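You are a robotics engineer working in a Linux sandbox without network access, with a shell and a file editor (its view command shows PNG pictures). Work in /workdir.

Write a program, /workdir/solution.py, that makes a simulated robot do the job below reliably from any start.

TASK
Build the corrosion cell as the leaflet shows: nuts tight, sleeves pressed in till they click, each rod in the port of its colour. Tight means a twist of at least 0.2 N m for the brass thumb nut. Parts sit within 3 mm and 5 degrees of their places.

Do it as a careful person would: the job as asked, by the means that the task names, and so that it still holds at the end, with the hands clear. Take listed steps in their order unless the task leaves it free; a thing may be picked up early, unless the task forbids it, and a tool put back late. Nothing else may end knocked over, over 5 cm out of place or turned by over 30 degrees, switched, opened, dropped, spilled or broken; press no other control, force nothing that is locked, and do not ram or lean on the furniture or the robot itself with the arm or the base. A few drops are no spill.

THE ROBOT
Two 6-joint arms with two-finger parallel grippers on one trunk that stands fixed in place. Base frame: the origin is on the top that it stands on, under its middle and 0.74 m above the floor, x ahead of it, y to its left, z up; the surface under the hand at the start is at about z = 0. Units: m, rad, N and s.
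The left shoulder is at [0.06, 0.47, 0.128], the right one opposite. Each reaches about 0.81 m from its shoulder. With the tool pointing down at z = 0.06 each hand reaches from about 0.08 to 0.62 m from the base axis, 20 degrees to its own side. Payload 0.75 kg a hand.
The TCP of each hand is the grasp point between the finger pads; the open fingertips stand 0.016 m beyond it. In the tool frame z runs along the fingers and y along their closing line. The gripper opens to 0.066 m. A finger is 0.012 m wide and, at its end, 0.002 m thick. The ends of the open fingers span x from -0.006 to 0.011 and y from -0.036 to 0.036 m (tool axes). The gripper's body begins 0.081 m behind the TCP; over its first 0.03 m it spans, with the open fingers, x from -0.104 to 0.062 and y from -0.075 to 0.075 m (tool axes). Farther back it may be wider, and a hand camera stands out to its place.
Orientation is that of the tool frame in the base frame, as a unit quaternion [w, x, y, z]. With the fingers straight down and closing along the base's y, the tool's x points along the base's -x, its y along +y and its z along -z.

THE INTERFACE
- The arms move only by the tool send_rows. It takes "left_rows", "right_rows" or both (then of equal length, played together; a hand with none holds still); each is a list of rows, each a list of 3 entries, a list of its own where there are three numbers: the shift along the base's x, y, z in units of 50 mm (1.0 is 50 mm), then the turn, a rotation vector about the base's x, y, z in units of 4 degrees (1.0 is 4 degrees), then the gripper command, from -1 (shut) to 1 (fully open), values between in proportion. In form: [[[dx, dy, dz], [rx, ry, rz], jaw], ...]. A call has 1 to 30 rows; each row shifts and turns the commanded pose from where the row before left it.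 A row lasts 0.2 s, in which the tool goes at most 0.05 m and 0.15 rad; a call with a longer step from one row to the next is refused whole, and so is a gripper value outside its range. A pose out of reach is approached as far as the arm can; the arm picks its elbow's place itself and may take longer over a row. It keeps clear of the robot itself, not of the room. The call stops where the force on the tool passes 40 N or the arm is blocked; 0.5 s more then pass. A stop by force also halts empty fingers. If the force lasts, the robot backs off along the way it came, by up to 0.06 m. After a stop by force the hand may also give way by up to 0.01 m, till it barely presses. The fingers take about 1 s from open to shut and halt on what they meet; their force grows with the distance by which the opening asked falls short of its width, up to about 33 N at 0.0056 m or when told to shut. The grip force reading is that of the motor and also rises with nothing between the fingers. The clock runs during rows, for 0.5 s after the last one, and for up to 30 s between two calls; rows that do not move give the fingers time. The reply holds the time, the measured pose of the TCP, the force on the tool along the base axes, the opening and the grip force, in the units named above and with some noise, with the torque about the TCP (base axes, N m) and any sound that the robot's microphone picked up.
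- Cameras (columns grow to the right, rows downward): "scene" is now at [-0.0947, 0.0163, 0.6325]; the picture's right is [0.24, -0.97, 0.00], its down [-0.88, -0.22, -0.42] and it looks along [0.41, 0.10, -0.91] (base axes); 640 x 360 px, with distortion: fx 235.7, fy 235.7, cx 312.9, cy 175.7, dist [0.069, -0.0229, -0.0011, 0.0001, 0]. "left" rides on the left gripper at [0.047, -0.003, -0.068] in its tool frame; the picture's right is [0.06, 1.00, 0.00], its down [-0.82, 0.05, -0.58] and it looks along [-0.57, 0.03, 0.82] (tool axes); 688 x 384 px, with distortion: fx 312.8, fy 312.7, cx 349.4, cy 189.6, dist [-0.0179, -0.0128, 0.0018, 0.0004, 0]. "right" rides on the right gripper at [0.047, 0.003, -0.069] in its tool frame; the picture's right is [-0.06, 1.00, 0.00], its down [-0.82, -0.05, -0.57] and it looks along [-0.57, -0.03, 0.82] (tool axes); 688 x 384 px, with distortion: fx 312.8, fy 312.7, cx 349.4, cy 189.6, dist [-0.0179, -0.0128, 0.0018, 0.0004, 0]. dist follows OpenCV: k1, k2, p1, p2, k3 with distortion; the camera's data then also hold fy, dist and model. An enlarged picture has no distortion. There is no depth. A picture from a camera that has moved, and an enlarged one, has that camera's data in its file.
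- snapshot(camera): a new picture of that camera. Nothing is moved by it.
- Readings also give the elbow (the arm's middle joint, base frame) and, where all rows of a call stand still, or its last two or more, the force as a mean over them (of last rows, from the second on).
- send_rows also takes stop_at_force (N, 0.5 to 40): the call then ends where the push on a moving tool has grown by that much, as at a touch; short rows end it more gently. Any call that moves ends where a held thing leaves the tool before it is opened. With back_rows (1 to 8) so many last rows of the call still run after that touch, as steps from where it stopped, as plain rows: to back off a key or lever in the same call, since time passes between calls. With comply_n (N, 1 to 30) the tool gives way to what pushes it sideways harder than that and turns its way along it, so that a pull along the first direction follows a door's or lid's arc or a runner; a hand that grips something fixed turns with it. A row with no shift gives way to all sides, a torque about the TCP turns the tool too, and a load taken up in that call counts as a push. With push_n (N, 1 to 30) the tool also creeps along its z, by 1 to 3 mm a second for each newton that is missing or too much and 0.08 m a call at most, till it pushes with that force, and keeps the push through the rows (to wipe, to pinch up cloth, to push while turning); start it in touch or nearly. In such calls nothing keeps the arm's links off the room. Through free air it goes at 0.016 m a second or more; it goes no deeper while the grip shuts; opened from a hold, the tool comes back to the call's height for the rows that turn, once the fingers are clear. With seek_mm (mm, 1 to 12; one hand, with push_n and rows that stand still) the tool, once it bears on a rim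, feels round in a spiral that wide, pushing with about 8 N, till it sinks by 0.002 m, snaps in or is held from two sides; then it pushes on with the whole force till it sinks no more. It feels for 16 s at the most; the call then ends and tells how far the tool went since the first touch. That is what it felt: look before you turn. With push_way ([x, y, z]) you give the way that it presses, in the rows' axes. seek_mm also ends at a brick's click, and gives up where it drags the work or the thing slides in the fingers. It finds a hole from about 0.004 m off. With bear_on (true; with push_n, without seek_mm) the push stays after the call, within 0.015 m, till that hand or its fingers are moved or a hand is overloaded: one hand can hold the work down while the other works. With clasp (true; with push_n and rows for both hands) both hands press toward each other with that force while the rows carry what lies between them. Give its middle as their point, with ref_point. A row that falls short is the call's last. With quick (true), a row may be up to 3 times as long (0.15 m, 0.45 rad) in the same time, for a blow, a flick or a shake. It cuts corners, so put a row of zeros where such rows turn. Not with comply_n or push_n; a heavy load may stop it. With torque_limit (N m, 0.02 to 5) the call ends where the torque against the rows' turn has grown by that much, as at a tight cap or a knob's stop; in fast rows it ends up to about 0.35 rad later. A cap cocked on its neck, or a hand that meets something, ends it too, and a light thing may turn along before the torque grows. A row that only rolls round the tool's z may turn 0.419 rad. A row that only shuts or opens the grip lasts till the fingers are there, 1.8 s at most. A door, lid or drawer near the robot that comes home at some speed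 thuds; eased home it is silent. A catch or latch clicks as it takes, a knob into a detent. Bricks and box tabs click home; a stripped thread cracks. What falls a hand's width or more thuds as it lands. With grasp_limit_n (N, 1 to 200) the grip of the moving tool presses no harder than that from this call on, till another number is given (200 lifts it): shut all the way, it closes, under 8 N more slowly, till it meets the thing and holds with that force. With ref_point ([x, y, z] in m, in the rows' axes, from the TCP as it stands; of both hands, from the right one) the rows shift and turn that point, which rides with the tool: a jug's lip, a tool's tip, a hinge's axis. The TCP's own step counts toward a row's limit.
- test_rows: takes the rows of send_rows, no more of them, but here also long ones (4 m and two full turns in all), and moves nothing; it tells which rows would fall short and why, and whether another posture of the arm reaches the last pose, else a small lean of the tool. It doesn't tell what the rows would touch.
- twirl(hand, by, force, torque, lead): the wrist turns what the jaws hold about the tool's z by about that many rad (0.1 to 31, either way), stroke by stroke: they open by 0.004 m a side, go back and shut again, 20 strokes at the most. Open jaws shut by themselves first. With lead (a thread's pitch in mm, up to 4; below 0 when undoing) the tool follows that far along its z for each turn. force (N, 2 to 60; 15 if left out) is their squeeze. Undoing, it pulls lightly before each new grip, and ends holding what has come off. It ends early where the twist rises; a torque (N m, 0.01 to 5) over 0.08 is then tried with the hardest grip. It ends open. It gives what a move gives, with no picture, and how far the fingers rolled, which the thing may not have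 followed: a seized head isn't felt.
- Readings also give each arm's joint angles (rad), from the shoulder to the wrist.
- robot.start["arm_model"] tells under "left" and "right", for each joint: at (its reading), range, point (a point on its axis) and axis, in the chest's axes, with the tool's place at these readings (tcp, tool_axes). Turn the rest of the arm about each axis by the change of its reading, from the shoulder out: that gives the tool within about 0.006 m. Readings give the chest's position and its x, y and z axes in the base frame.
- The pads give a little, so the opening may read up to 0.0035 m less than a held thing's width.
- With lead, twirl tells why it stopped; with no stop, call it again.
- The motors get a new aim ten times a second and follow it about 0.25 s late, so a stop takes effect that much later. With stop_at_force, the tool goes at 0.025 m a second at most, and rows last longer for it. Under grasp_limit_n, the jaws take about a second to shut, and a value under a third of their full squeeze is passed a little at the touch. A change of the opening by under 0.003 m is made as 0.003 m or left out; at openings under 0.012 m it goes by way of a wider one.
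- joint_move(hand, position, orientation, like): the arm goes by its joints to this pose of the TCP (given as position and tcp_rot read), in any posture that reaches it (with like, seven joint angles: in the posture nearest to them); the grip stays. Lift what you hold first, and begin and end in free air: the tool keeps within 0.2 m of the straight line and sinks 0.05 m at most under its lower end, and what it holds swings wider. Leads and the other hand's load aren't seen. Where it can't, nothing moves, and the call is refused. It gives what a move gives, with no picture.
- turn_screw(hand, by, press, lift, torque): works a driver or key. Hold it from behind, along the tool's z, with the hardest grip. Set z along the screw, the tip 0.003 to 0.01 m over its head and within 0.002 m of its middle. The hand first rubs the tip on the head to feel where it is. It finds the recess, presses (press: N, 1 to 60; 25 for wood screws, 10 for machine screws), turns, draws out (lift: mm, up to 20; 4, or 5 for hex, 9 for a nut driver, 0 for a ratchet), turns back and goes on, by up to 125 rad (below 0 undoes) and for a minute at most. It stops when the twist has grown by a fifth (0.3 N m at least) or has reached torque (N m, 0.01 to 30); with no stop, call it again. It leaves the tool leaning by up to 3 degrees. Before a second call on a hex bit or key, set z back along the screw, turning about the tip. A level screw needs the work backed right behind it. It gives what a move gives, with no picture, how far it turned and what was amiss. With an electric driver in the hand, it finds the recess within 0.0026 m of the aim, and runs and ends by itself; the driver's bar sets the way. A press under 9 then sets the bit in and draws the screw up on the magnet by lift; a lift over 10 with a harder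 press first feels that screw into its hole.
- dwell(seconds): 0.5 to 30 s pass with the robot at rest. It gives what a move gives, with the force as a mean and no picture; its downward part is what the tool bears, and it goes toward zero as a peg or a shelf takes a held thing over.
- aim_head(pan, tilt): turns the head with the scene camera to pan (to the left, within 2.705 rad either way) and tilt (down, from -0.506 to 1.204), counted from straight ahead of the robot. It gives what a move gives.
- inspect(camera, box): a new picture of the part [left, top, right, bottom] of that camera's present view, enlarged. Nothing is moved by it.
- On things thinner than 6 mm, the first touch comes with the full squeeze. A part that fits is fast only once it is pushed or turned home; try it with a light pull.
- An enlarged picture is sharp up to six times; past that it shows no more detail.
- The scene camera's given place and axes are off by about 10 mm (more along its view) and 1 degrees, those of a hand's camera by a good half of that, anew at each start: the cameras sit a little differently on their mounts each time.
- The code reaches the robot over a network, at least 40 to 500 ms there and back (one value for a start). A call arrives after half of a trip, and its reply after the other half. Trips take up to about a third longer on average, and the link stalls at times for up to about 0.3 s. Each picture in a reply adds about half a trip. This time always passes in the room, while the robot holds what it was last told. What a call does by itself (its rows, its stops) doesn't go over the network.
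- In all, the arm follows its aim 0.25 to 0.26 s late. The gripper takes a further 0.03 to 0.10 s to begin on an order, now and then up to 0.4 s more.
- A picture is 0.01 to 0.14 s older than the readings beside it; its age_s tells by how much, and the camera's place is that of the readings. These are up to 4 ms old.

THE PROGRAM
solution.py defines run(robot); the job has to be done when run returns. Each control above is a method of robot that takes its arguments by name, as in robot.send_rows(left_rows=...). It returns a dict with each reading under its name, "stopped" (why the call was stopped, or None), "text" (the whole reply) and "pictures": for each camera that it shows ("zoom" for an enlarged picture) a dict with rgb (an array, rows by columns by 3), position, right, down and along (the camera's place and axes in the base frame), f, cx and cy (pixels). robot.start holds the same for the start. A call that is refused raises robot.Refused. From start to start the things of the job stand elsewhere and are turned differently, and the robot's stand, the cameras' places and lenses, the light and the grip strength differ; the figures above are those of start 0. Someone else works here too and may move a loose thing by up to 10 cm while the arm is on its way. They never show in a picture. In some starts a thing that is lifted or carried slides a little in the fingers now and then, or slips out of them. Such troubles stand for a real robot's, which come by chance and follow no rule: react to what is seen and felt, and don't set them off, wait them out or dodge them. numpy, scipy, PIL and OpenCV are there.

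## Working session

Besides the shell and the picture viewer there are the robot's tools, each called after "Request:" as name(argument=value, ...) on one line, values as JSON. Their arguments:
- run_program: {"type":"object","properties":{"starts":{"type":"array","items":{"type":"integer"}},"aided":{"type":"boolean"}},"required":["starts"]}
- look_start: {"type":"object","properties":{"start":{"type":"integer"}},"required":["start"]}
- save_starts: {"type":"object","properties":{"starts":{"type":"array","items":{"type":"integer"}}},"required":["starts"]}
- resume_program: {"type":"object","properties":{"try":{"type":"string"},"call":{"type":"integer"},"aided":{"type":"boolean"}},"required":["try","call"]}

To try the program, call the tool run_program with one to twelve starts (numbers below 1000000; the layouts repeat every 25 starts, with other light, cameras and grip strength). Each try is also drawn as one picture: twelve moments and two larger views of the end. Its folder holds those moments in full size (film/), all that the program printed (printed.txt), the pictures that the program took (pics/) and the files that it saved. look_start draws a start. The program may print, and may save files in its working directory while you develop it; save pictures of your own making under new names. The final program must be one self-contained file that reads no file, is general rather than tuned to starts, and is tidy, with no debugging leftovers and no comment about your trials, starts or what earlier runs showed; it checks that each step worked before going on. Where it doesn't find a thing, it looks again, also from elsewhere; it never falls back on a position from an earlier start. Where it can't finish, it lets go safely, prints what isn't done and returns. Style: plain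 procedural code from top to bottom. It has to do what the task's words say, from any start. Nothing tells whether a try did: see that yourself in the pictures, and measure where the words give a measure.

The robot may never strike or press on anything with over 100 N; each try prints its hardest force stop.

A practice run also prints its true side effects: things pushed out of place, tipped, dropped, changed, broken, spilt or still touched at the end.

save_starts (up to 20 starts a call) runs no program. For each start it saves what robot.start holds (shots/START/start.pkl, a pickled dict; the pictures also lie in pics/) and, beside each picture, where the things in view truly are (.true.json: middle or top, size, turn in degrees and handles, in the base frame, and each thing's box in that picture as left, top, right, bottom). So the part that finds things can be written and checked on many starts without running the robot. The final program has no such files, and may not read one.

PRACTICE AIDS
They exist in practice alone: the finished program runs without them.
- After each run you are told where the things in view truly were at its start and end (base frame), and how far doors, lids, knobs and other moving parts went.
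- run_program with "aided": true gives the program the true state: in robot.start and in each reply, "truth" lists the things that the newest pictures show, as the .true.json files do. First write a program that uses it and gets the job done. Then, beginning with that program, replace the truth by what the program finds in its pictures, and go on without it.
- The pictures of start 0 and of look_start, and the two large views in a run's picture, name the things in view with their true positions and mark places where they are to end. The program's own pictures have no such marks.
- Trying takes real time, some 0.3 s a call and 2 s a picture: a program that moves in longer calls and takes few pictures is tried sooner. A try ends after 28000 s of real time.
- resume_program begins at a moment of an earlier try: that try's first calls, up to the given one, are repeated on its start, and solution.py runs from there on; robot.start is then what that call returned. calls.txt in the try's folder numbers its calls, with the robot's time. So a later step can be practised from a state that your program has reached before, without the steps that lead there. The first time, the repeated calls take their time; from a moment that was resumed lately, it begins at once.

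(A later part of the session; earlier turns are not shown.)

```bash
cd /workdir; cat src/b_parts.py; cat src/c_vision.py
```

```text
# ---------------------------------------------------------------- the parts
# Sizes in mm, from the middle of each part's foot.

STUDS = [polar(65, a * DEG) for a in (0, 125, -125)]
PORTS = [("green", (0, 0, 28.2))] + [
    (colour, polar(33, a * DEG) + (10.0,))
    for colour, a in (("red", 72), ("red", 288), ("yellow", 216), ("blue", 144), ("purple", 0))]
JAR_SEAT, GASKET_SEAT, LID_SEAT, NUT_SEAT, ROD_SEAT = 9, 83, 94, 104, 31
SPIGOT = 9
KEYED = ("stand", "lid")
RACK_DEPTH = 36 * MM
RACK_SLOTS = (np.arange(6) - 2.5) * 46 * MM


def part_model(rims, flanks, solids, tubes=None, faint=6.0):
    """Edges to be seen, and tubes (x, y, z0, z1, outer radius, inner radius) to keep clear of."""
    tubes = [s + (-99,) for s in solids] if tubes is None else tubes
    rims, flanks, solids, tubes = ([tuple(v * MM for v in e) for e in es] for es in (rims, flanks, solids, tubes))
    return {"rims": rims, "flanks": flanks, "solids": solids, "tubes": np.array(tubes), "faint": faint,
            "middle": float(np.mean([r[2] for r in rims])), "top": max(t[3] for t in tubes),
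            "radius": max(math.hypot(t[0], t[1]) + t[4] for t in tubes)}


def rod_kind(colour):
    return "long rod" if colour == "green" else "rod"


def rod_model(shaft):
    """A shaft of this length under a chamfered cap with a pin."""
    return part_model([(0, 0, shaft + 26, 7.15), (0, 0, shaft + 25.2, 7.95), (0, 0, shaft + 1, 7.95), (0, 0, 3.6, 3.97)],
                      [(0, 0, shaft + 2, shaft + 24, 7.95), (0, 0, 5, shaft - 1, 3.97)],
                      [(0, 0, 3, shaft + 1, 3.9), (0, 0, shaft + 1, shaft + 25.2, 7.9), (0, 0, shaft + 25, shaft + 26, 7.05),
                       (0, 0, shaft + 26, shaft + 36, 3)])


MODELS = {
    "stand": part_model([(0, 0, 15.4, 77.4), (0, 0, 15.4, 52)] + [(x, y, 120, 3) for x, y in STUDS],
                        [(x, y, 22, 116, 3.95) for x, y in STUDS],
                        [(0, 0, 0, 15.4, 77.4)] + [(x, y, 0, 119, 3.95) for x, y in STUDS], faint=5.0),
    "jar": part_model([(0, 0, 81.5, 50), (0, 0, 81.5, 47.1), (0, 0, 0.3, 50), (0, 0, 3, 47.1)],
                      [(0, 0, 5, 78, 50)], [], [(0, 0, 0, 82, 50, 47), (0, 0, 0, 3, 50, -99)], faint=2.5),
    "gasket": part_model([(0, 0, 10.9, 55.8), (0, 0, 10.9, 43.8)], [], [], [(0, 0, 0, 11, 56, 44)]),
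    "lid": part_model([(0, 0, 10, 78.1), (0, 0, 28.2, 13.7)] + [(x, y, 10, 13.83) for _, (x, y, _) in PORTS[1:]]
                      + [(x, y, 9.5, 4.5) for x, y in STUDS], [],
                      [(0, 0, 0, 9.5, 78), (0, 0, 0, 28.2, 13.9)]),
    "nut": part_model([(0, 0, 15.5, 13), (0, 0, 15.5, 5.1), (0, 0, 14.7, 4.3), (0, 0, 4.2, 13.5)], [],
                      [(0, 0, 4.5, 15, 13.0), (0, 0, 0, 4.5, 8)], [(0, 0, 0, 16, 13.8, -99)]),
    "sleeve": part_model([(0, 0, 22.4, 10.45), (0, 0, 22.1, 4.3), (0, 0, 9.3, 10.45), (0, 0, 0.5, 6.7)],
                         [(0, 0, 10, 21.5, 10.5), (0, 0, 3, 8, 7)], [(0, 0, 9, 22.4, 10.35), (0, 0, 1.5, 9, 6.9)]),
    "rod": rod_model(87),
    "long rod": rod_model(105),
}

# How each part is handled: the height of the pinch on the part, how far the fingertips reach past it,
# its distance from the part's axis, the width there, the opening before, and how far the part is lifted;
# then the heights over its seat at which it arrives, at which it enters and at which it comes to rest.
HANDLING = {
    kind: dict(zip(("height", "depth", "aside", "width", "opening", "lift", "rise", "entry", "rest"), np.array(mm) * MM))
    for kind, mm in {
        "jar": (70, 10, 48.5, 3, 24, 40, 128, 6.4, 0), "gasket": (6.5, 4, 50, 12, 26, 40, 54, 8, 0),
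        "lid": (20.5, 6, 0, 28, 44, 40, 50, 26, 0), "nut": (11, 6, 0, 27, 42, 40, 52, 16, 7.5),
        "sleeve": (17, 5, 0, 21, 35, 40, 52, 9, 1), "rod": (106, 7, 0, 16, 28, 55, 101, 87, 0),
        "long rod": (123, 8, 0, 16, 28, 55, 119, 105, 0)}.items()}


def new_things():
    """Everything on the bench. A thing's pose is None till it is found, its seat till it is part of the cell."""
    kinds = ["leaflet", "rack", "stand", "jar", "gasket", "lid"] + ["nut"] * len(STUDS) + ["sleeve"] * len(PORTS)
    things = [{"kind": kind, "name": kind} for kind in kinds]
    things += [{"kind": rod_kind(colour), "name": colour + " rod", "colour": colour} for colour, _ in PORTS]
    return [dict(thing, pose=None, doubt=0.035, seat=np.eye(4) if thing["kind"] == "stand" else None,
                 fast=False, tried=[]) for thing in things]


def loose(things, kind):
    """The things of a kind that are not yet part of the cell."""
    return [thing for thing in things if kind in thing["kind"] and thing["seat"] is None]


def the(things, kind):
    return next(thing for thing in things if thing["kind"] == kind)


def cell_mark(things):
    """The part by which the cell is best seen."""
    return the(things, "stand" if loose(things, "lid") else "lid")


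def set_pose(things, part, T):
    """Gives a part a new pose, or None; the parts of the cell move as one."""
    part["pose"] = T
    if part["seat"] is not None:
        for thing in things:
            if thing["seat"] is not None:
                thing["pose"] = None if T is None else T @ inverse(part["seat"]) @ thing["seat"]


# ---------------------------------------------------------------- keeping clear

FULL_OPENING = 66 * MM
TIP = np.array([2.5, 0.0, 16.0]) * MM
FINGER_EDGES = np.array([[(7.5, 1.73, 16), (14.91, 17.79, -20)], [(7.5, -0.08, 16), (-2.5, -0.08, 16)],
                         [(-2.5, -0.08, 16), (-18.71, 4.6, -30)]]) * MM
ROBOT_FEET = [(0, 0, 0, 0.03, 0.055, -1), (0, 0, 0, 0.13, 0.045, -1)] + [
    (x, y, 0, top, radius, -1) for x, y, _ in SHOULDER.values() for top, radius in ((0.02, 0.112), (0.16, 0.062))]
MAST = (pose((-0.08, 0, 0.36), rot_y(-0.31)), (0.035, 0.035, 0.3))


def finger_section(h):
    """Least and most x and y of a shut finger, h mm behind its tip."""
    return -2.5 - 0.352 * h, 7.5 + 0.21 * h + 0.4 * max(0, h - 48), 0.1 * h, min(1.7 + 0.446 * h, 14 + 0.13 * h)


def lattice(x0, x1, y0, y1, z0, z1, step):
    axes = [np.linspace(a, b, int(math.ceil((b - a) / step)) + 1) for a, b in ((x0, x1), (y0, y1), (z0, z1))]
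    return np.stack(np.meshgrid(*axes), -1).reshape(-1, 3)


def padded(points, margin):
    return np.c_[points, np.full(len(points), margin)] * MM


FINGER_POINTS = np.vstack([padded(lattice(*finger_section(h), 16 - h, 16 - h, 5 + 0.1 * h), 0.06 * h)
                           for h in (0, 5, 11, 18, 26, 35, 45, 55, 66, 78)])
BODY_POINTS = np.vstack([
    padded(lattice(-18, 18, -68, 68, -84, -71, 13), 11), padded(lattice(-20, 10, -12, 12, -190, -100, 30), 24),
    padded(lattice(34, 54, 0, 0, -79, -79, 10), 18), padded(lattice(-92, -48, -12, 12, -122, -106, 24), 21)])


def hand_points(opening):
    """Balls (x, y, z, radius) that cover the gripper, in the tool's frame."""
    finger = FINGER_POINTS + (0, opening / 2, 0, 0)
    return np.vstack([finger, finger * (1, -1, 1, 1), BODY_POINTS])


def load_points(kind, grip):
    """Balls that cover a part held at this pose in the tool's frame."""
    points = []
    for x, y, z0, z1, radius, _ in MODELS[kind]["tubes"]:
        a = np.linspace(0, 2 * math.pi, 24 if radius > 0.02 else 6, endpoint=False)
        for z in np.linspace(z0, z1, 2 + int((z1 - z0) / 0.015)):
            points.append(np.c_[x + radius * np.cos(a), y + radius * np.sin(a), np.full(len(a), z)])
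    points = apply(grip, np.vstack(points))
    return np.c_[points, np.full(len(points), 0.005)]


def obstacles(things, without=()):
    """Upright tubes and boxes (pose, half sizes) for the robot's own stand and the things on the bench."""
    tubes, boxes = list(ROBOT_FEET), [MAST]
    for thing in things:
        T, pad = thing["pose"], thing["doubt"]
        if any(thing is other for other in without) or T is None:
            continue
        if thing["kind"] == "leaflet":
            boxes.append((T @ pose((0.088, 0, 0.125), rot_y(0.548)), np.add((0.012, 0.22, 0.158), pad)))
            boxes.append((T @ pose((0.14, 0, 0.04)), np.add((0.08, 0.21, 0.05), pad)))
        elif thing["kind"] == "rack":
            boxes.append((T @ pose((0, 0, 0.02)), (0.021 + pad, 0.139 + pad, 0.023)))
        else:
            for x, y, z0, z1, outer, inner in MODELS[thing["kind"]]["tubes"]:
                low, high = apply(T, [(x, y, z0), (x, y, z1)])
                if tilt_of(T) < 0.3:
                    tubes.append((*(low[:2] + high[:2]) / 2, low[2], high[2] + pad / 3, outer + pad, inner - pad))
                else:
                    boxes.append((pose((low + high) / 2, T[:3, :3]), (outer, outer, (z1 - z0) / 2)))
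    return np.array(tubes), boxes


def distances(points, around):
    """Distance from each point to the nearest obstacle, the bench's top included."""
    tubes, boxes = around
    r = np.hypot(points[:, :1] - tubes[:, 0], points[:, 1:2] - tubes[:, 1])
    a = np.maximum(r - tubes[:, 4], tubes[:, 5] - r)
    b = np.maximum(points[:, 2:3] - tubes[:, 3], tubes[:, 2] - points[:, 2:3])
    nearest = np.where((a > 0) & (b > 0), np.hypot(a, b), np.maximum(a, b)).min(1)
    for T, half in boxes:
        e = abs((points - T[:3, 3]) @ T[:3, :3]) - half
        nearest = np.minimum(nearest, np.linalg.norm(np.maximum(e, 0), axis=1) + np.minimum(e.max(1), 0))
    return nearest


def clearance(side, q, T, balls, around):
    """The least gap between the obstacles and the forearm at q or the balls of the hand at T."""
    R = rot_z(q[0]) @ rot_y(q[1])
    elbow = SHOULDER[side] + R @ UPPER_ARM
    forearm = elbow + np.outer((0, 0.1, 0.15, 0.2, 0.25, 0.3), (R @ rot_y(q[2]))[:, 2])
    points = np.vstack([apply(T, balls[:, :3]), forearm])
    radii = np.r_[balls[:, 3], np.full(len(forearm), 0.042)]
    over_bench = (points[:, 2] - radii + np.where(radii < 0.003, 0.006, 0)).min()
    return min(over_bench, (distances(points, around) - radii).min())


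# ---------------------------------------------------------------- pictures

def given_pose(picture):
    u, _, v = np.linalg.svd(np.c_[picture["right"], picture["down"], picture["along"]])
    return pose(picture["position"], u @ v)


def make_view(picture, camera):
    """A picture with its lens and the pose of its camera."""
    return {"rgb": cv2.GaussianBlur(picture["rgb"].astype(np.float32), (0, 0), 0.7), "camera": camera,
            "f": np.array([picture["f"], picture.get("fy", picture["f"])]),
            "centre": np.array([picture["cx"], picture["cy"]]),
            "dist": np.array(picture.get("dist", np.zeros(5)), float),
            "size": np.array(picture["rgb"].shape[1::-1]), "hidden": None}


def mosaic(tiles, camera, f=950.0):
    """One view made of enlarged pictures that were taken from the same place."""
    corners = np.array([(np.array(c) - (t["cx"], t["cy"])) / t["f"] * f for t in tiles
                        for c in ((0, 0), t["rgb"].shape[1::-1])])
    centre, size = -corners.min(0), np.ptp(corners, axis=0).astype(int)
    total = np.zeros((size[1], size[0], 4), np.float32)
    for t in tiles:
        s = f / t["f"]
        M = np.array([[s, 0, centre[0] - s * t["cx"]], [0, s, centre[1] - s * t["cy"]]])
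        layers = np.dstack([t["rgb"], np.ones(t["rgb"].shape[:2])]).astype(np.float32)
        tile = cv2.warpAffine(layers, M, tuple(size.tolist()))
        both = (tile[..., 3] > 0.99) & (total[..., 3] > 0.99)
        if both.any():
            tile[..., :3] *= (total[both][:, :3] / total[both][:, 3:]).mean(0) / tile[both][:, :3].mean(0)
        total += tile
    picture = {"rgb": total[..., :3] / np.maximum(total[..., 3:], 1e-3), "f": f, "cx": centre[0], "cy": centre[1]}
    return dict(make_view(picture, camera), hidden=(total[..., 3] < 0.5).astype(np.uint8))


def project(view, points):
    """Pixels of points; those far outside the lens's field land far outside the picture."""
    X = (np.asarray(points, float) - view["camera"][:3, 3]) @ view["camera"][:3, :3]
    n = X[..., :2] / np.maximum(X[..., 2:], 0.003)
    x, y, k = n[..., 0], n[..., 1], view["dist"]
    r2 = np.minimum(x * x + y * y, 3.0)
    s = 1 + r2 * (k[0] + r2 * (k[1] + r2 * k[4]))
    xy = np.clip(x * y, -3, 3)
    bent = np.stack([x * s + 2 * k[2] * xy + k[3] * (r2 + 2 * np.minimum(x * x, 3)),
                     y * s + 2 * k[3] * xy + k[2] * (r2 + 2 * np.minimum(y * y, 3))], -1)
    return np.where(X[..., 2:] > 0.003, view["centre"] + view["f"] * bent, -1e4)


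def on_plane(view, pixels, z):
    """Where the rays through these pixels meet the level plane at height z."""
    K = np.array([[view["f"][0], 0, view["centre"][0]], [0, view["f"][1], view["centre"][1]], [0, 0, 1]])
    n = cv2.undistortPoints(np.array(pixels, float).reshape(-1, 1, 2), K, view["dist"]).reshape(-1, 2)
    rays = np.c_[n, np.ones(len(n))] @ view["camera"][:3, :3].T
    eye = view["camera"][:3, 3]
    return eye + rays * ((z - eye[2]) / np.minimum(rays[:, 2], -1e-3))[:, None]


def sample(image, pixels):
    m = np.clip(pixels, -50, 5000).astype(np.float32)
    shape = m.shape[:-1]
    m = m.reshape(-1, shape[-1], 2)
    out = cv2.remap(image, m, None, cv2.INTER_LINEAR, borderMode=cv2.BORDER_REPLICATE)
    return out.reshape(shape + image.shape[2:])


def in_sight(view, pixels, margin=3):
    ok = ((pixels > margin) & (pixels < view["size"] - 1 - margin)).all(-1)
    if view["hidden"] is not None:
        i = np.clip(pixels, 0, view["size"] - 1).astype(int)
        ok &= view["hidden"][i[..., 1], i[..., 0]] == 0
    return ok


# ---------------------------------------------------------------- fitting edge models
# A model has rims (x, y, z, radius), flanks (x, y, z0, z1, radius) of upright
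# cylinders, and solids (x, y, z0, z1, radius) that hide what lies behind them.

def blocked(solids, points, eye):
    """Which points are hidden from the eye by one of these upright cylinders."""
    out = np.zeros(len(points), bool)
    d = eye - points
    dz = np.where(abs(d[:, 2]) < 1e-9, 1e-9, d[:, 2])
    flat = np.maximum((d[:, :2] ** 2).sum(1), 1e-12)
    for x, y, z0, z1, radius in solids:
        a, b = (z0 + 0.3 * MM - points[:, 2]) / dz, (z1 - 0.3 * MM - points[:, 2]) / dz
        first, last = np.maximum(np.minimum(a, b), 0), np.minimum(np.maximum(a, b), 1)
        to = np.array([x, y]) - points[:, :2]
        t = np.clip((to * d[:, :2]).sum(1) / flat, first, np.maximum(first, last))
        out |= (first < last) & (np.linalg.norm(to - t[:, None] * d[:, :2], axis=1) < radius - 0.15 * MM)
    return out


def outline(model, T, view, others=(), spacing=3.0):
    """Visible edge points of a model at pose T: points, tangents (both in its frame) and edge numbers."""
    eye = apply(inverse(T), view["camera"][:3, 3])
    step = spacing * length(eye - (0, 0, model["middle"])) / view["f"][0]
    points, tangents, numbers = [], [], []
    for x, y, z, radius in model["rims"]:
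        a = np.linspace(0, 2 * math.pi, int(np.clip(2 * math.pi * radius / step, 16, 160)), endpoint=False)
        points.append(np.c_[x + radius * np.cos(a), y + radius * np.sin(a), np.full(len(a), z)])
        tangents.append(np.c_[-np.sin(a), np.cos(a), 0 * a])
        numbers.append(np.full(len(a), len(numbers)))
    for x, y, z0, z1, radius in model["flanks"]:
        toward = math.atan2(eye[1] - y, eye[0] - x)
        spread = math.acos(min(1.0, radius / max(math.hypot(eye[0] - x, eye[1] - y), 1e-6)))
        z = np.linspace(z0, z1, int(np.clip((z1 - z0) / step, 4, 30)) if spread > 0.3 else 0)
        both = [np.c_[np.tile(np.add((x, y), polar(radius, toward + s * spread)), (len(z), 1)), z] for s in (1, -1)]
        points.append(np.vstack(both))
        tangents.append(np.repeat([UP, -UP], len(z), axis=0))
        numbers.append(np.full(2 * len(z), len(numbers)))
    points, tangents, numbers = np.vstack(points), np.vstack(tangents), np.concatenate(numbers)
    ok = ~blocked(model["solids"], points, eye) & in_sight(view, project(view, apply(T, points)))
    for solids, S in others:
        wider = [(x, y, z0 - MM, z1 + MM, r + MM) for x, y, z0, z1, r in solids]
        ok &= ~blocked(wider, apply(inverse(S) @ T, points), apply(inverse(S), view["camera"][:3, 3]))
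    return points[ok], tangents[ok], numbers[ok]


def edge_normals(view, T, points, tangents):
    pixels = project(view, apply(T, points))
    along = project(view, apply(T, points + 1e-4 * tangents)) - pixels
    normals = np.c_[along[:, 1], -along[:, 0]]
    return pixels, normals / np.maximum(np.linalg.norm(normals, axis=1), 1e-9)[:, None]


def find_edges(view, pixels, normals, reach):
    """Offset and contrast of the clearest edge near each pixel, along its normal."""
    t = np.arange(-reach - 1, reach + 1.01, 0.5)
    profile = sample(view["rgb"], pixels[:, None] + normals[:, None] * t[:, None])
    level = profile.mean((1, 2))[:, None]
    slope = np.linalg.norm(profile[:, 3:] - profile[:, :-3], axis=2) / np.sqrt(level / 100 + 0.15)
    t = t[:-3] + 0.75
    peak = np.zeros_like(slope)
    peak[:, 1:-1] = slope[:, 1:-1] * (slope[:, 1:-1] >= slope[:, 2:]) * (slope[:, 1:-1] > slope[:, :-2])
    i = np.clip((np.sqrt(peak) / (1 + (t / reach) ** 2)).argmax(1), 1, len(t) - 2)
    k = np.arange(len(pixels))
    a, b, c = slope[k, i - 1], slope[k, i], slope[k, i + 1]
    return t[i] + 0.25 * np.clip((a - c) / np.minimum(a - 2 * b + c, -1e-6), -1, 1), peak[k, i]


def fit_edges(views, edges_of, guess, doubt, reach, faint=6.0):
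    """Moves a pose from the guess till the edges lie on the pictures' edges.

    doubt is the guess's spread along and about its own axes, reach the widest
    search in metres. Returns the pose, the share of edge points that were met
    and the pose's covariance.
    """
    doubt = np.maximum(np.array(doubt, float), 1e-7)
    T, share, weight = guess, 0.0, np.diag(1 / doubt ** 2)
    for part in (1.0, 1.0, 0.6, 0.35, 0.2, 0.1, 0.0, 0.0):
        rows, offsets, trust, scales = [], [], [], []
        for view in views:
            points, tangents = edges_of(T, view)[:2]
            if len(points) < 6:
                continue
            distance = length(apply(T, points.mean(0)) - view["camera"][:3, 3])
            window = max(2.0, part * reach * view["f"][0] / distance)
            pixels, normals = edge_normals(view, T, points, tangents)
            offset, contrast = find_edges(view, pixels, normals, window)
            rows.append(np.stack([((project(view, apply(nudged(T, 1e-5 * e), points)) - pixels) * normals).sum(1)
                                  for e in np.eye(6)], 1) / 1e-5)
            offsets.append(offset)
            trust.append(np.clip(contrast / faint - 0.5, 0, 1))
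            scales.append(np.full(len(points), window / 3))
        if not rows:
            return guess, 0.0, np.diag(doubt ** 2)
        J, offset, trust, scale = np.vstack(rows), *map(np.concatenate, (offsets, trust, scales))
        back, x = difference(T, guess), np.zeros(6)
        for widen in (3, 2, 1, 1, 1):
            w = trust / (1 + ((offset - J @ x) / (scale * widen)) ** 2) ** 2 / (3 * scale) ** 2
            weight = J.T @ (J * w[:, None]) + np.diag(1 / doubt ** 2)
            x = np.linalg.solve(weight, J.T @ (w * offset) + back / doubt ** 2)
        T = nudged(T, x)
        share = float(((abs(offset - J @ x) < 1.0) & (trust > 0.3)).mean()) * min(1.0, len(offset) / 30)
    return T, share, np.linalg.inv(weight)


def fit_model(views, model, guess, doubt, reach, others=()):
    return fit_edges(views, lambda T, view: outline(model, T, view, others), guess, doubt, reach, model["faint"])


def edge_scores(view, model, T, shifts, blur, others=()):
    """How well the model's edges meet the picture's when it is shifted by each of these."""
    points, tangents, _ = outline(model, T, view, others)
    if len(points) < 12:
        return np.zeros(len(shifts))
    some = np.linspace(0, len(points) - 1, min(len(points), 110)).astype(int)
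    normals = edge_normals(view, T, points[some], tangents[some])[1]
    pixels = project(view, apply(T, points[some]) + shifts[:, None])
    low = np.clip(pixels.min((0, 1)) - 4 * blur, 0, view["size"] - 8).astype(int)
    high = np.clip(pixels.max((0, 1)) + 4 * blur, low + 8, view["size"]).astype(int)
    soft = np.sqrt(cv2.GaussianBlur(view["rgb"][low[1]:high[1], low[0]:high[0]], (0, 0), blur) + 15) * 20
    du, dv = (sample(cv2.Sobel(soft, cv2.CV_32F, *d) / 8 * blur * 2.5, pixels - low) for d in ((1, 0), (0, 1)))
    across = np.linalg.norm(du * normals[:, :1] + dv * normals[:, 1:], axis=2)
    along = np.linalg.norm(du * normals[:, 1:] - dv * normals[:, :1], axis=2)
    seen = in_sight(view, pixels)
    return (np.tanh((across - along) / (2 * model["faint"])) * seen).sum(1) / np.maximum(seen.sum(1), 0.7 * len(some))


def search_model(view, model, guess, radius, doubt, others=(), turns=(0.0,), count=4):
    """Fits of a model at the best matching places within a radius of the guess, the best first."""
    distance = length(apply(guess, (0, 0, model["middle"])) - view["camera"][:3, 3])
    step = max(radius / 45, 0.8 * MM, 1.5 * distance / view["f"][0])
    ticks = np.arange(-int(radius / step), int(radius / step) + 1) * step
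    shifts = np.array([(x, y, 0) for x in ticks for y in ticks if math.hypot(x, y) <= radius])
    blur, starts = max(1.0, 0.6 * step * view["f"][0] / distance), []
    for turn in turns:
        T = guess @ upright(0, 0, 0, turn)
        scores = edge_scores(view, model, T, shifts, blur, others)
        for _ in range(count):
            i = scores.argmax()
            starts.append((scores[i], shifted(T, shifts[i])))
            scores[np.linalg.norm(shifts - shifts[i], axis=1) < 3 * step] = -1
    starts.sort(key=lambda start: -start[0])
    fits = [fit_model([view], model, T, doubt, 2 * step + doubt[2] / 2, others) for _, T in starts[:count]]
    return sorted(fits, key=lambda fit: -fit[1])
```

```bash
cd /workdir; cat src/d_motion.py; cat src/e_look.py
```

```text
# ---------------------------------------------------------------- moving

ENCODER_STEP = 2 * math.pi / 4096
DITHER = (1.6, -1.4, 1.2, -1.0, 0.8, -0.5, 0.0)
SHOULDER_JOINT = np.eye(6)[1]
SMALL_PARTS = 0.018         # a route keeps above this height, for parts that have not been seen


class Trouble(Exception):
    """A step did not work out as planned."""


def new_arm(robot, side, things):
    arm = {"robot": robot, "side": side, "things": things, "opening": FULL_OPENING, "load": None, "grip": None,
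           "base": np.eye(4), "offsets": np.zeros(6), "mount": CAMERA_MOUNT[side], "fingers": CAMERA_MOUNT[side],
           "sightings": [], "bias": np.zeros(6), "heard": "", "parked": False}
    take_reply(arm, robot.start)
    lose_command(arm)
    return arm


def take_reply(arm, reply):
    side = arm["side"]
    q = np.array(reply[side + "_joint angles"])[[0, 1, 3, 4, 5, 6]]
    arm["q"] = np.round(q / ENCODER_STEP) * ENCODER_STEP * ((-1, 1, 1, -1, 1, -1) if side == "left" else 1)
    arm["width"] = reply[side + "_gripper_width"]
    arm["force"] = np.array(reply[side + "_ft_force"])
    arm["heard"] += " ".join(line for line in reply["text"].splitlines() if "heard" in line)
    arm["reply"] = reply
    return reply


def hand_at(arm, q=None):
    """Where the hand truly is at these joint readings (the latest, if none are given)."""
    return arm["base"] @ forward(arm["side"], (arm["q"] if q is None else q) + arm["offsets"])


def camera_at(arm, q=None):
    return hand_at(arm, q) @ arm["mount"]


def joints_for(arm, T):
    """The joint readings that put the hand at T; None if the arm cannot take them."""
    q = backward(arm["side"], inverse(arm["base"]) @ T)
    if q is None or (q < JOINT_LOW).any() or (q > JOINT_HIGH).any():
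        return None
    rail = apply(T, RAIL) - SHOULDER[arm["side"]]
    if ((np.hypot(rail[:, 0], rail[:, 1]) < KEEP_OUT) & (rail[:, 2] < 0.05)).any():
        return None
    return q - arm["offsets"]


def need_joints(arm, T):
    q = joints_for(arm, T)
    if q is None:
        raise Trouble("a pose is out of the %s arm's reach" % arm["side"])
    return q


def strain(q):
    """How awkward a posture is: nearly stretched, twisted or close to a joint's end."""
    return (6 * max(0, 0.8 - q[2]) ** 2 + 25 * max(0, 0.56 - q[2]) + 0.3 * q[3] ** 2 + 0.02 * q[5] ** 2
            + 8 * max(0, abs(q[5]) - 2.8) + 8 * max(0, q[4] - 2.05) + 3 * max(0, 0.6 - q[4])
            + 6 * max(0, q[2] - 2.65) + 4 * max(0, -1.3 - q[1]))


def leverage(q):
    """The lever, in m, with which the arm's weight bears on its shoulder."""
    return (rot_y(q[1]) @ UPPER_ARM)[0] + 0.62 * FOREARM * math.sin(q[1] + q[2])


def friction(q):
    """How far each joint trails its command, in rad."""
    return np.array([2.5, 3.3 + 35 * abs(leverage(q)), 8, 3.3, 4.5, 2]) * 0.001


def command_for(arm, q):
    """The pose to command so that the sagging joints come to rest at q."""
    return forward(arm["side"], q - arm["bias"] - np.array([0, 68 * leverage(q) - 2, 6, 0, 2.5, 0]) * 0.001)


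def lose_command(arm):
    """After a stop the arm holds about the pose that it stood in, but its command is not known exactly."""
    arm["aim"], arm["command"], arm["sure"] = arm["q"].copy(), command_for(arm, arm["q"]), False


def regain_command(arm):
    """Sets the commanded pose outright, in free air."""
    side, arm["bias"] = arm["side"], np.zeros(6)
    T = command_for(arm, arm["aim"])
    x, y, z, w = Rotation.from_matrix(T[:3, :3]).as_quat().tolist()
    try:
        reply = arm["robot"].joint_move(hand=side, position=T[:3, 3].tolist(), orientation=[w, x, y, z],
                                        like=list(arm["reply"][side + "_joint angles"]))
        arm["sure"] = not take_reply(arm, reply)["stopped"]
    except arm["robot"].Refused:
        pass
    arm["command"] = T


def rows_between(poses, opening):
    """Rows that lead through these poses."""
    rows, jaw = [], float(np.clip(2 * opening / FULL_OPENING - 1, -1, 1))
    for A, B in zip(poses, poses[1:]):
        shift, turn = B[:3, 3] - A[:3, 3], rot_log(B[:3, :3] @ A[:3, :3].T)
        rolls = length(shift) < 1e-9 and length(np.cross(turn, A[:3, 2])) < 1e-9
        n = max(1, math.ceil(max(length(shift) / 0.048, length(turn) / (0.41 if rolls else 0.145))))
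        rows += [[np.round(shift / n / 0.05, 7).tolist(), np.round(turn / n / (4 * DEG), 7).tolist(), jaw]] * n
    return rows


def play(arm, path, **options):
    """Runs the joints through a path, a row for each step. Returns why it stopped, or None."""
    commands = [arm["command"]] + [command_for(arm, q) for q in path]
    rows, arm["parked"] = rows_between(commands, arm["opening"]), False
    for i in range(0, len(rows), 30):
        reply = take_reply(arm, arm["robot"].send_rows(**{arm["side"] + "_rows": rows[i:i + 30]}, **options))
        if reply["stopped"] or "push_n" in options or "out of reach" in reply["text"]:
            lose_command(arm)
            return reply["stopped"]
    arm["aim"], arm["command"] = np.array(path[-1]), commands[-1]
    return None


def play_freely(arm, path):
    stopped = play(arm, path)
    if stopped:
        raise Trouble("the %s arm was stopped on its way: %s" % (arm["side"], stopped))


def set_opening(arm, opening, **options):
    arm["opening"] = opening
    return play(arm, [arm["aim"]], **options)


def shut(arm, force=200):
    set_opening(arm, 0.0, grasp_limit_n=force)


def roll(arm, to, step=0.4, **options):
    """Turns the last joint alone."""
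    start = arm["aim"][5]
    angles = np.linspace(start, to, 1 + math.ceil(abs(to - start) / step + 1e-6))
    return play(arm, [np.r_[arm["aim"][:5], a] for a in angles], **options)


def learn_sag(arm, gain):
    """Takes over a share of the gap between the joints' readings and what the command should give."""
    gap = gain * (arm["q"] - arm["aim"])
    arm["aim"], arm["bias"] = arm["aim"] + gap, arm["bias"] + gap


def against_friction(start, path):
    """The path with each joint led by its friction while it moves, and centred again at the end."""
    steps = np.diff(np.vstack([start] + list(path)), axis=0)
    lead = friction(path[-1]) * np.tanh(steps * len(path) / 0.002)
    return list(np.array(path) + lead) + [path[-1] + lead[-1], path[-1]]


def straight_path(arm, A, B, step):
    shift, turn = B[:3, 3] - A[:3, 3], rot_log(B[:3, :3] @ A[:3, :3].T)
    n = max(1, math.ceil(max(length(shift) / step, length(turn) / (step * 5))))
    return [need_joints(arm, pose(A[:3, 3] + shift * t, rot_exp(turn * t) @ A[:3, :3]))
            for t in np.arange(1, n + 1) / n]


def glide(arm, T, step=0.012):
    """Moves the hand straight to T."""
    play_freely(arm, against_friction(arm["aim"], straight_path(arm, hand_at(arm, arm["aim"]), T, step)))


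def lift(arm, height):
    """Raises the hand from where it stands: straight while the arm reaches, and the rest at the shoulder."""
    T = hand_at(arm)
    straight = next(h for h in np.linspace(height, 0, 9) if h == 0 or joints_for(arm, raised(T, h)) is not None)
    if straight > 0:
        glide(arm, raised(T, straight), 0.01)
    if straight < height:
        play_freely(arm, [arm["aim"] - SHOULDER_JOINT * (height - straight) * t for t in (0.7, 1.4, 2.1)])


def settle(arm, T, level=1.0 * MM, height=1.5 * MM, tries=4):
    """Corrects the hand till it reads as being at T."""
    for attempt in range(tries):
        error = hand_at(arm)[:3, 3] - T[:3, 3]
        if length(error[:2]) < level and abs(error[2]) < height:
            return
        learn_sag(arm, 0.9 if attempt == 0 else 0.6)
        glide(arm, T)


def balls_of(arm):
    balls = hand_points(max(arm["opening"], arm["width"]))
    return balls if arm["load"] is None else np.vstack([balls, load_points(arm["load"]["kind"], arm["grip"])])


def route(arm, goal):
    """Joint waypoints to the goal that keep clear of everything, by way of raised poses where needed."""
    side, start, balls = arm["side"], arm["aim"], balls_of(arm)
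    tubes, boxes = obstacles(arm["things"], [arm["load"]])
    around = np.vstack([tubes, (0, 0, -1, SMALL_PARTS, 9, -1)]), boxes
    gap = lambda q: clearance(side, q, hand_at(arm, q), balls, around)
    ends = [(hand_at(arm, q)[:3, 3], min(gap(q), 0.015) - 0.002) for q in (start, goal)]

    def is_clear(a, b):
        n = 2 + int(length((b - a) * (0.6, 0.6, 0.45, 0.2, 0.22, 0.11)) / 0.012)
        for t in sorted(np.arange(1, n + 1) / n, key=lambda t: (t * 7.3) % 1):
            q = a + (b - a) * t
            p = hand_at(arm, q)[:3, 3]
            if gap(q) < min([0.022] + [g + 0.15 * max(0, length(p - e) - 0.02) for e, g in ends]):
                return False
        return True

    def lifts(q):
        """Postures above q: straight up while the arm reaches, then drawn back at the shoulder."""
        chains, T = [[q]], hand_at(arm, q)
        for height in (0.04, 0.08, 0.13, 0.19, 0.26):
            up = joints_for(arm, raised(T, height))
            last = chains[-1][-1]
            if up is None or up[2] < 0.45 or abs(up - last).max() > 0.8:
                up = last + (0, -0.12, 0, 0, min(0.1, max(0, 2.12 - last[4])), 0)
            chains.append(chains[-1] + [up])
        return chains

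    ups, downs, known = lifts(start), lifts(goal), {}
    for i, j in sorted(np.ndindex(6, 6), key=lambda ij: (sum(ij), abs(ij[0] - ij[1]))):
        way = ups[i] + downs[j][::-1]
        legs = [("across", i, j)] + [("up", k) for k in range(i)] + [("down", k) for k in range(j)]
        pairs = [(ups[i][-1], downs[j][-1])] + list(zip(ups[i], ups[i][1:])) + list(zip(downs[j], downs[j][1:]))
        if all(known[leg] if leg in known else known.setdefault(leg, is_clear(*pair)) for leg, pair in zip(legs, pairs)):
            return way
    raise Trouble("the %s arm finds no clear way" % side)


def travel_joints(arm, goal):
    """Goes to a posture by a clear route, easing in and out."""
    way = np.array(route(arm, goal))
    marks = [0.0]
    for a, b in zip(way, way[1:]):
        A, B = forward(arm["side"], a), forward(arm["side"], b)
        marks.append(marks[-1] + max(1e-6, length(B[:3, 3] - A[:3, 3]) / 0.04, abs(b - a).max() / 0.14))
    n = math.ceil(marks[-1] * (1.0 if arm["load"] is None else 1.3)) + 3
    pace = np.minimum(1.0, np.minimum(np.arange(1, n + 1), np.arange(n, 0, -1)) / 3)
    at = np.cumsum(pace) / pace.sum() * marks[-1]
    path = np.stack([np.interp(at, marks, way[:, j]) for j in range(6)], 1)
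    shake = [goal + (friction(goal) + 0.0015) * a for a in DITHER[2:]]
    if arm["sure"]:
        play_freely(arm, list(path[:-1]) + shake)
    else:
        play_freely(arm, path)
        regain_command(arm)
        play_freely(arm, shake)
    learn_sag(arm, 0.8)


def travel(arm, T):
    park(arm["other"])
    travel_joints(arm, need_joints(arm, T))


def park(arm):
    """Lifts the arm out of the other's way and of the scene camera's view."""
    if not arm["parked"]:
        travel_joints(arm, np.array([0.55 if arm["side"] == "left" else -0.55, -0.35, 1.5, 0.0, 1.75, 0.0]))
        arm["parked"] = True


# ---------------------------------------------------------------- the hand cameras

UPRIGHT = 0.004                 # how far, in rad, a standing part may seem to lean to a calibrated camera
LOOK = np.array([-0.31, 0.0, 0.951])    # the line of sight, in the tool's axes, that stays clear of the fingers


def finger_mask(view, hand, opening):
    mask = np.zeros(view["size"][::-1], np.uint8)
    for s in (1, -1):
        corners = [(x * MM, s * (y * MM + opening / 2), (16 - h) * MM) for h in (0, 20, 40, 58)
                   for x in finger_section(h)[:2] for y in finger_section(h)[2:]]
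        pixels = np.clip(project(view, apply(hand, corners)), -4000, 4000)
        cv2.fillConvexPoly(mask, cv2.convexHull(pixels.astype(np.int32)), 1)
    return cv2.dilate(mask, np.ones((3, 3), np.uint8), iterations=2 + int(view["f"][0] / 300))


def zoom_box(view, points, least):
    """The box of a camera's whole picture that holds these points, at least `least` pixels wide."""
    pixels = np.clip(project(view, points), 0, view["size"])
    shape = view["size"] / view["size"][0]
    span = min(view["size"][0], max(least, *((np.ptp(pixels, axis=0) + 16) / shape))) * shape
    corner = np.clip((pixels.min(0) + pixels.max(0) - span) / 2, 0, view["size"] - span)
    return [int(v) for v in (*corner, *(corner + span))]


def look(arm, points=None):
    """A calibrated view from the hand's camera, enlarged on these points if some are given."""
    side, robot = arm["side"], arm["robot"]
    box = None
    if points is not None:
        box = zoom_box(make_view(robot.start["pictures"][side], camera_at(arm)), points, 120)
    if box is None or box[2] - box[0] > 600:
        picture = robot.snapshot(camera=side)["pictures"][side]
    else:
        picture = robot.inspect(camera=side, box=box)["pictures"]["zoom"]
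    q = backward(side, given_pose(picture) @ inverse(CAMERA_MOUNT[side]))
    if q is not None and abs(q - arm["q"]).max() < 0.03:
        arm["q"] = q
    view = make_view(picture, camera_at(arm))
    view["q"] = arm["q"]
    view["hidden"] = finger_mask(view, hand_at(arm), arm["width"])
    return view


def extent(kind, T, margin=0.0):
    """The corners of a box round a part."""
    r, top = MODELS[kind]["radius"] + margin, MODELS[kind]["top"]
    return apply(T, [polar(r, a) + (z,) for a in np.arange(8) * math.pi / 4 for z in (0, top)])


def finger_edges(opening):
    t = np.linspace(0.08, 0.95, 16)[:, None]
    lines = [(edge + (0, opening / 2, 0)) * (1, s, 1) for s in (1, -1) for edge in FINGER_EDGES]
    return (np.vstack([a + (b - a) * t for a, b in lines]),
            np.vstack([np.tile((b - a) / length(b - a), (len(t), 1)) for a, b in lines]))


def calibrate_fingers(arm):
    """Finds the fingers in the hand's own camera, which sits differently on its mount each time."""
    side, views = arm["side"], []
    for opening in (0.02, FULL_OPENING):
        set_opening(arm, opening)
        picture = arm["robot"].inspect(camera=side, box=[170, 90, 530, 290])["pictures"]["zoom"]
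        views.append(dict(make_view(picture, CAMERA_MOUNT[side]), edges=finger_edges(arm["width"])))
    guesses = [pose(CAMERA_MOUNT[side][:3, :3] @ (u, v, 0)) for u in (0, -0.007, 0.007) for v in (0, -0.007, 0.007)]
    T, share, _ = max((fit_edges(views, lambda T, view: view["edges"], guess, [0.007] * 3 + [0.012] * 3, 0.006, 12)
                       for guess in guesses), key=lambda fit: fit[1])
    if share < 0.6:
        return False
    arm["mount"] = arm["fingers"] = inverse(T) @ CAMERA_MOUNT[side]
    return True


def robust_fit(misfit, x, priors):
    """Gauss-Newton steps on residuals in units of their spread; large ones, but for the priors, count less."""
    for _ in range(3):
        r = misfit(x)
        J = np.stack([(misfit(x + 1e-5 * e) - r) / 1e-5 for e in np.eye(len(x))], 1)
        w = np.ones(len(r))
        for _ in range(5):
            step = np.linalg.lstsq(J * w[:, None], -r * w, rcond=None)[0]
            w[priors:] = (1 + ((r + J @ step)[priors:] / 2.5) ** 2) ** -0.5
        x = x + step
    return x


def calibrate_arm(arm):
    """Fits the joints' offsets and the camera's mount to all sightings of large parts so far."""
    side, sightings = arm["side"], arm["sightings"]
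    marks = {s["mark"]: inverse(arm["base"]) @ camera_at(arm, s["q"]) @ s["seen"] for s in sightings}
    spread = np.array([0.001, 0.006, 0.008, 0.04, 0.04, 0.04, 0.002, 0.001, 0.003, 0.005, 0.008, 0.005])

    def unpack(x):
        places = {mark: upright(T[0, 3] + d[0], T[1, 3] + d[1], 0, yaw_of(T) + d[2])
                  for (mark, T), d in zip(marks.items(), x[12:].reshape(-1, 3))}
        return x[:6], nudged(np.eye(4), x[6:12]) @ arm["fingers"], places

    def misfit(x):
        offsets, mount, places = unpack(x)
        return np.concatenate([x[:12] / spread] + [
            s["weight"] @ difference(s["seen"], inverse(forward(side, s["q"] + offsets) @ mount)
                                     @ raised(places[s["mark"]], s["z"])) for s in sightings])

    x = np.r_[arm["offsets"], difference(np.eye(4), arm["mount"] @ inverse(arm["fingers"])), np.zeros(3 * len(marks))]
    arm["offsets"], arm["mount"], places = unpack(robust_fit(misfit, x, 12))
    return {mark: arm["base"] @ T for mark, T in places.items()}


def add_sighting(arm, view, T, covariance, mark, z=0.0):
    floor = np.diag([0.2 * MM] * 3 + [0.001] * 3) ** 2
    arm["sightings"].append({"q": view["q"], "seen": inverse(view["camera"]) @ T, "mark": mark, "z": z,
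                             "weight": np.linalg.inv(np.linalg.cholesky(covariance + floor))})
    return calibrate_arm(arm)[mark]


def viewpoint(arm, target, distance, heading=0.0, pitch=0.0, margin=0.02):
    """A clear pose that has the camera look at a point, with about this heading (from the arm's own) and pitch."""
    side, balls, around = arm["side"], balls_of(arm), obstacles(arm["things"], [arm["load"]])
    wishes = [(abs(turn) + 2.5 * abs(lean) + 12 * far, turn, lean, far)
              for turn in np.arange(-9, 9) * 20 * DEG for lean in np.arange(-3, 5) * 10 * DEG for far in (0, 0.04, 0.09)]
    best = None
    for cost, turn, lean, far in sorted(wishes):
        if best is not None and cost >= best[0]:
            break
        R = tool_axes(bearing(side, target) + heading + turn, pitch + lean)
        T = pose(target - R @ (LOOK * (distance + far) + CAMERA_MOUNT[side][:3, 3]), R)
        q = joints_for(arm, T)
        if q is not None and (best is None or cost + strain(q) < best[0]):
            if clearance(side, q, T, balls, around) > margin:
                best = (cost + strain(q), T)
    if best is None:
        raise Trouble("the %s arm finds no place to look from" % side)
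    return best[1]


def screens(things, part):
    """The things near a part that may hide some of it."""
    return [(MODELS[t["kind"]]["solids"], t["pose"]) for t in things
            if t is not part and t["kind"] in MODELS and t["pose"] is not None and apart(t["pose"], part["pose"]) < 0.2]
```

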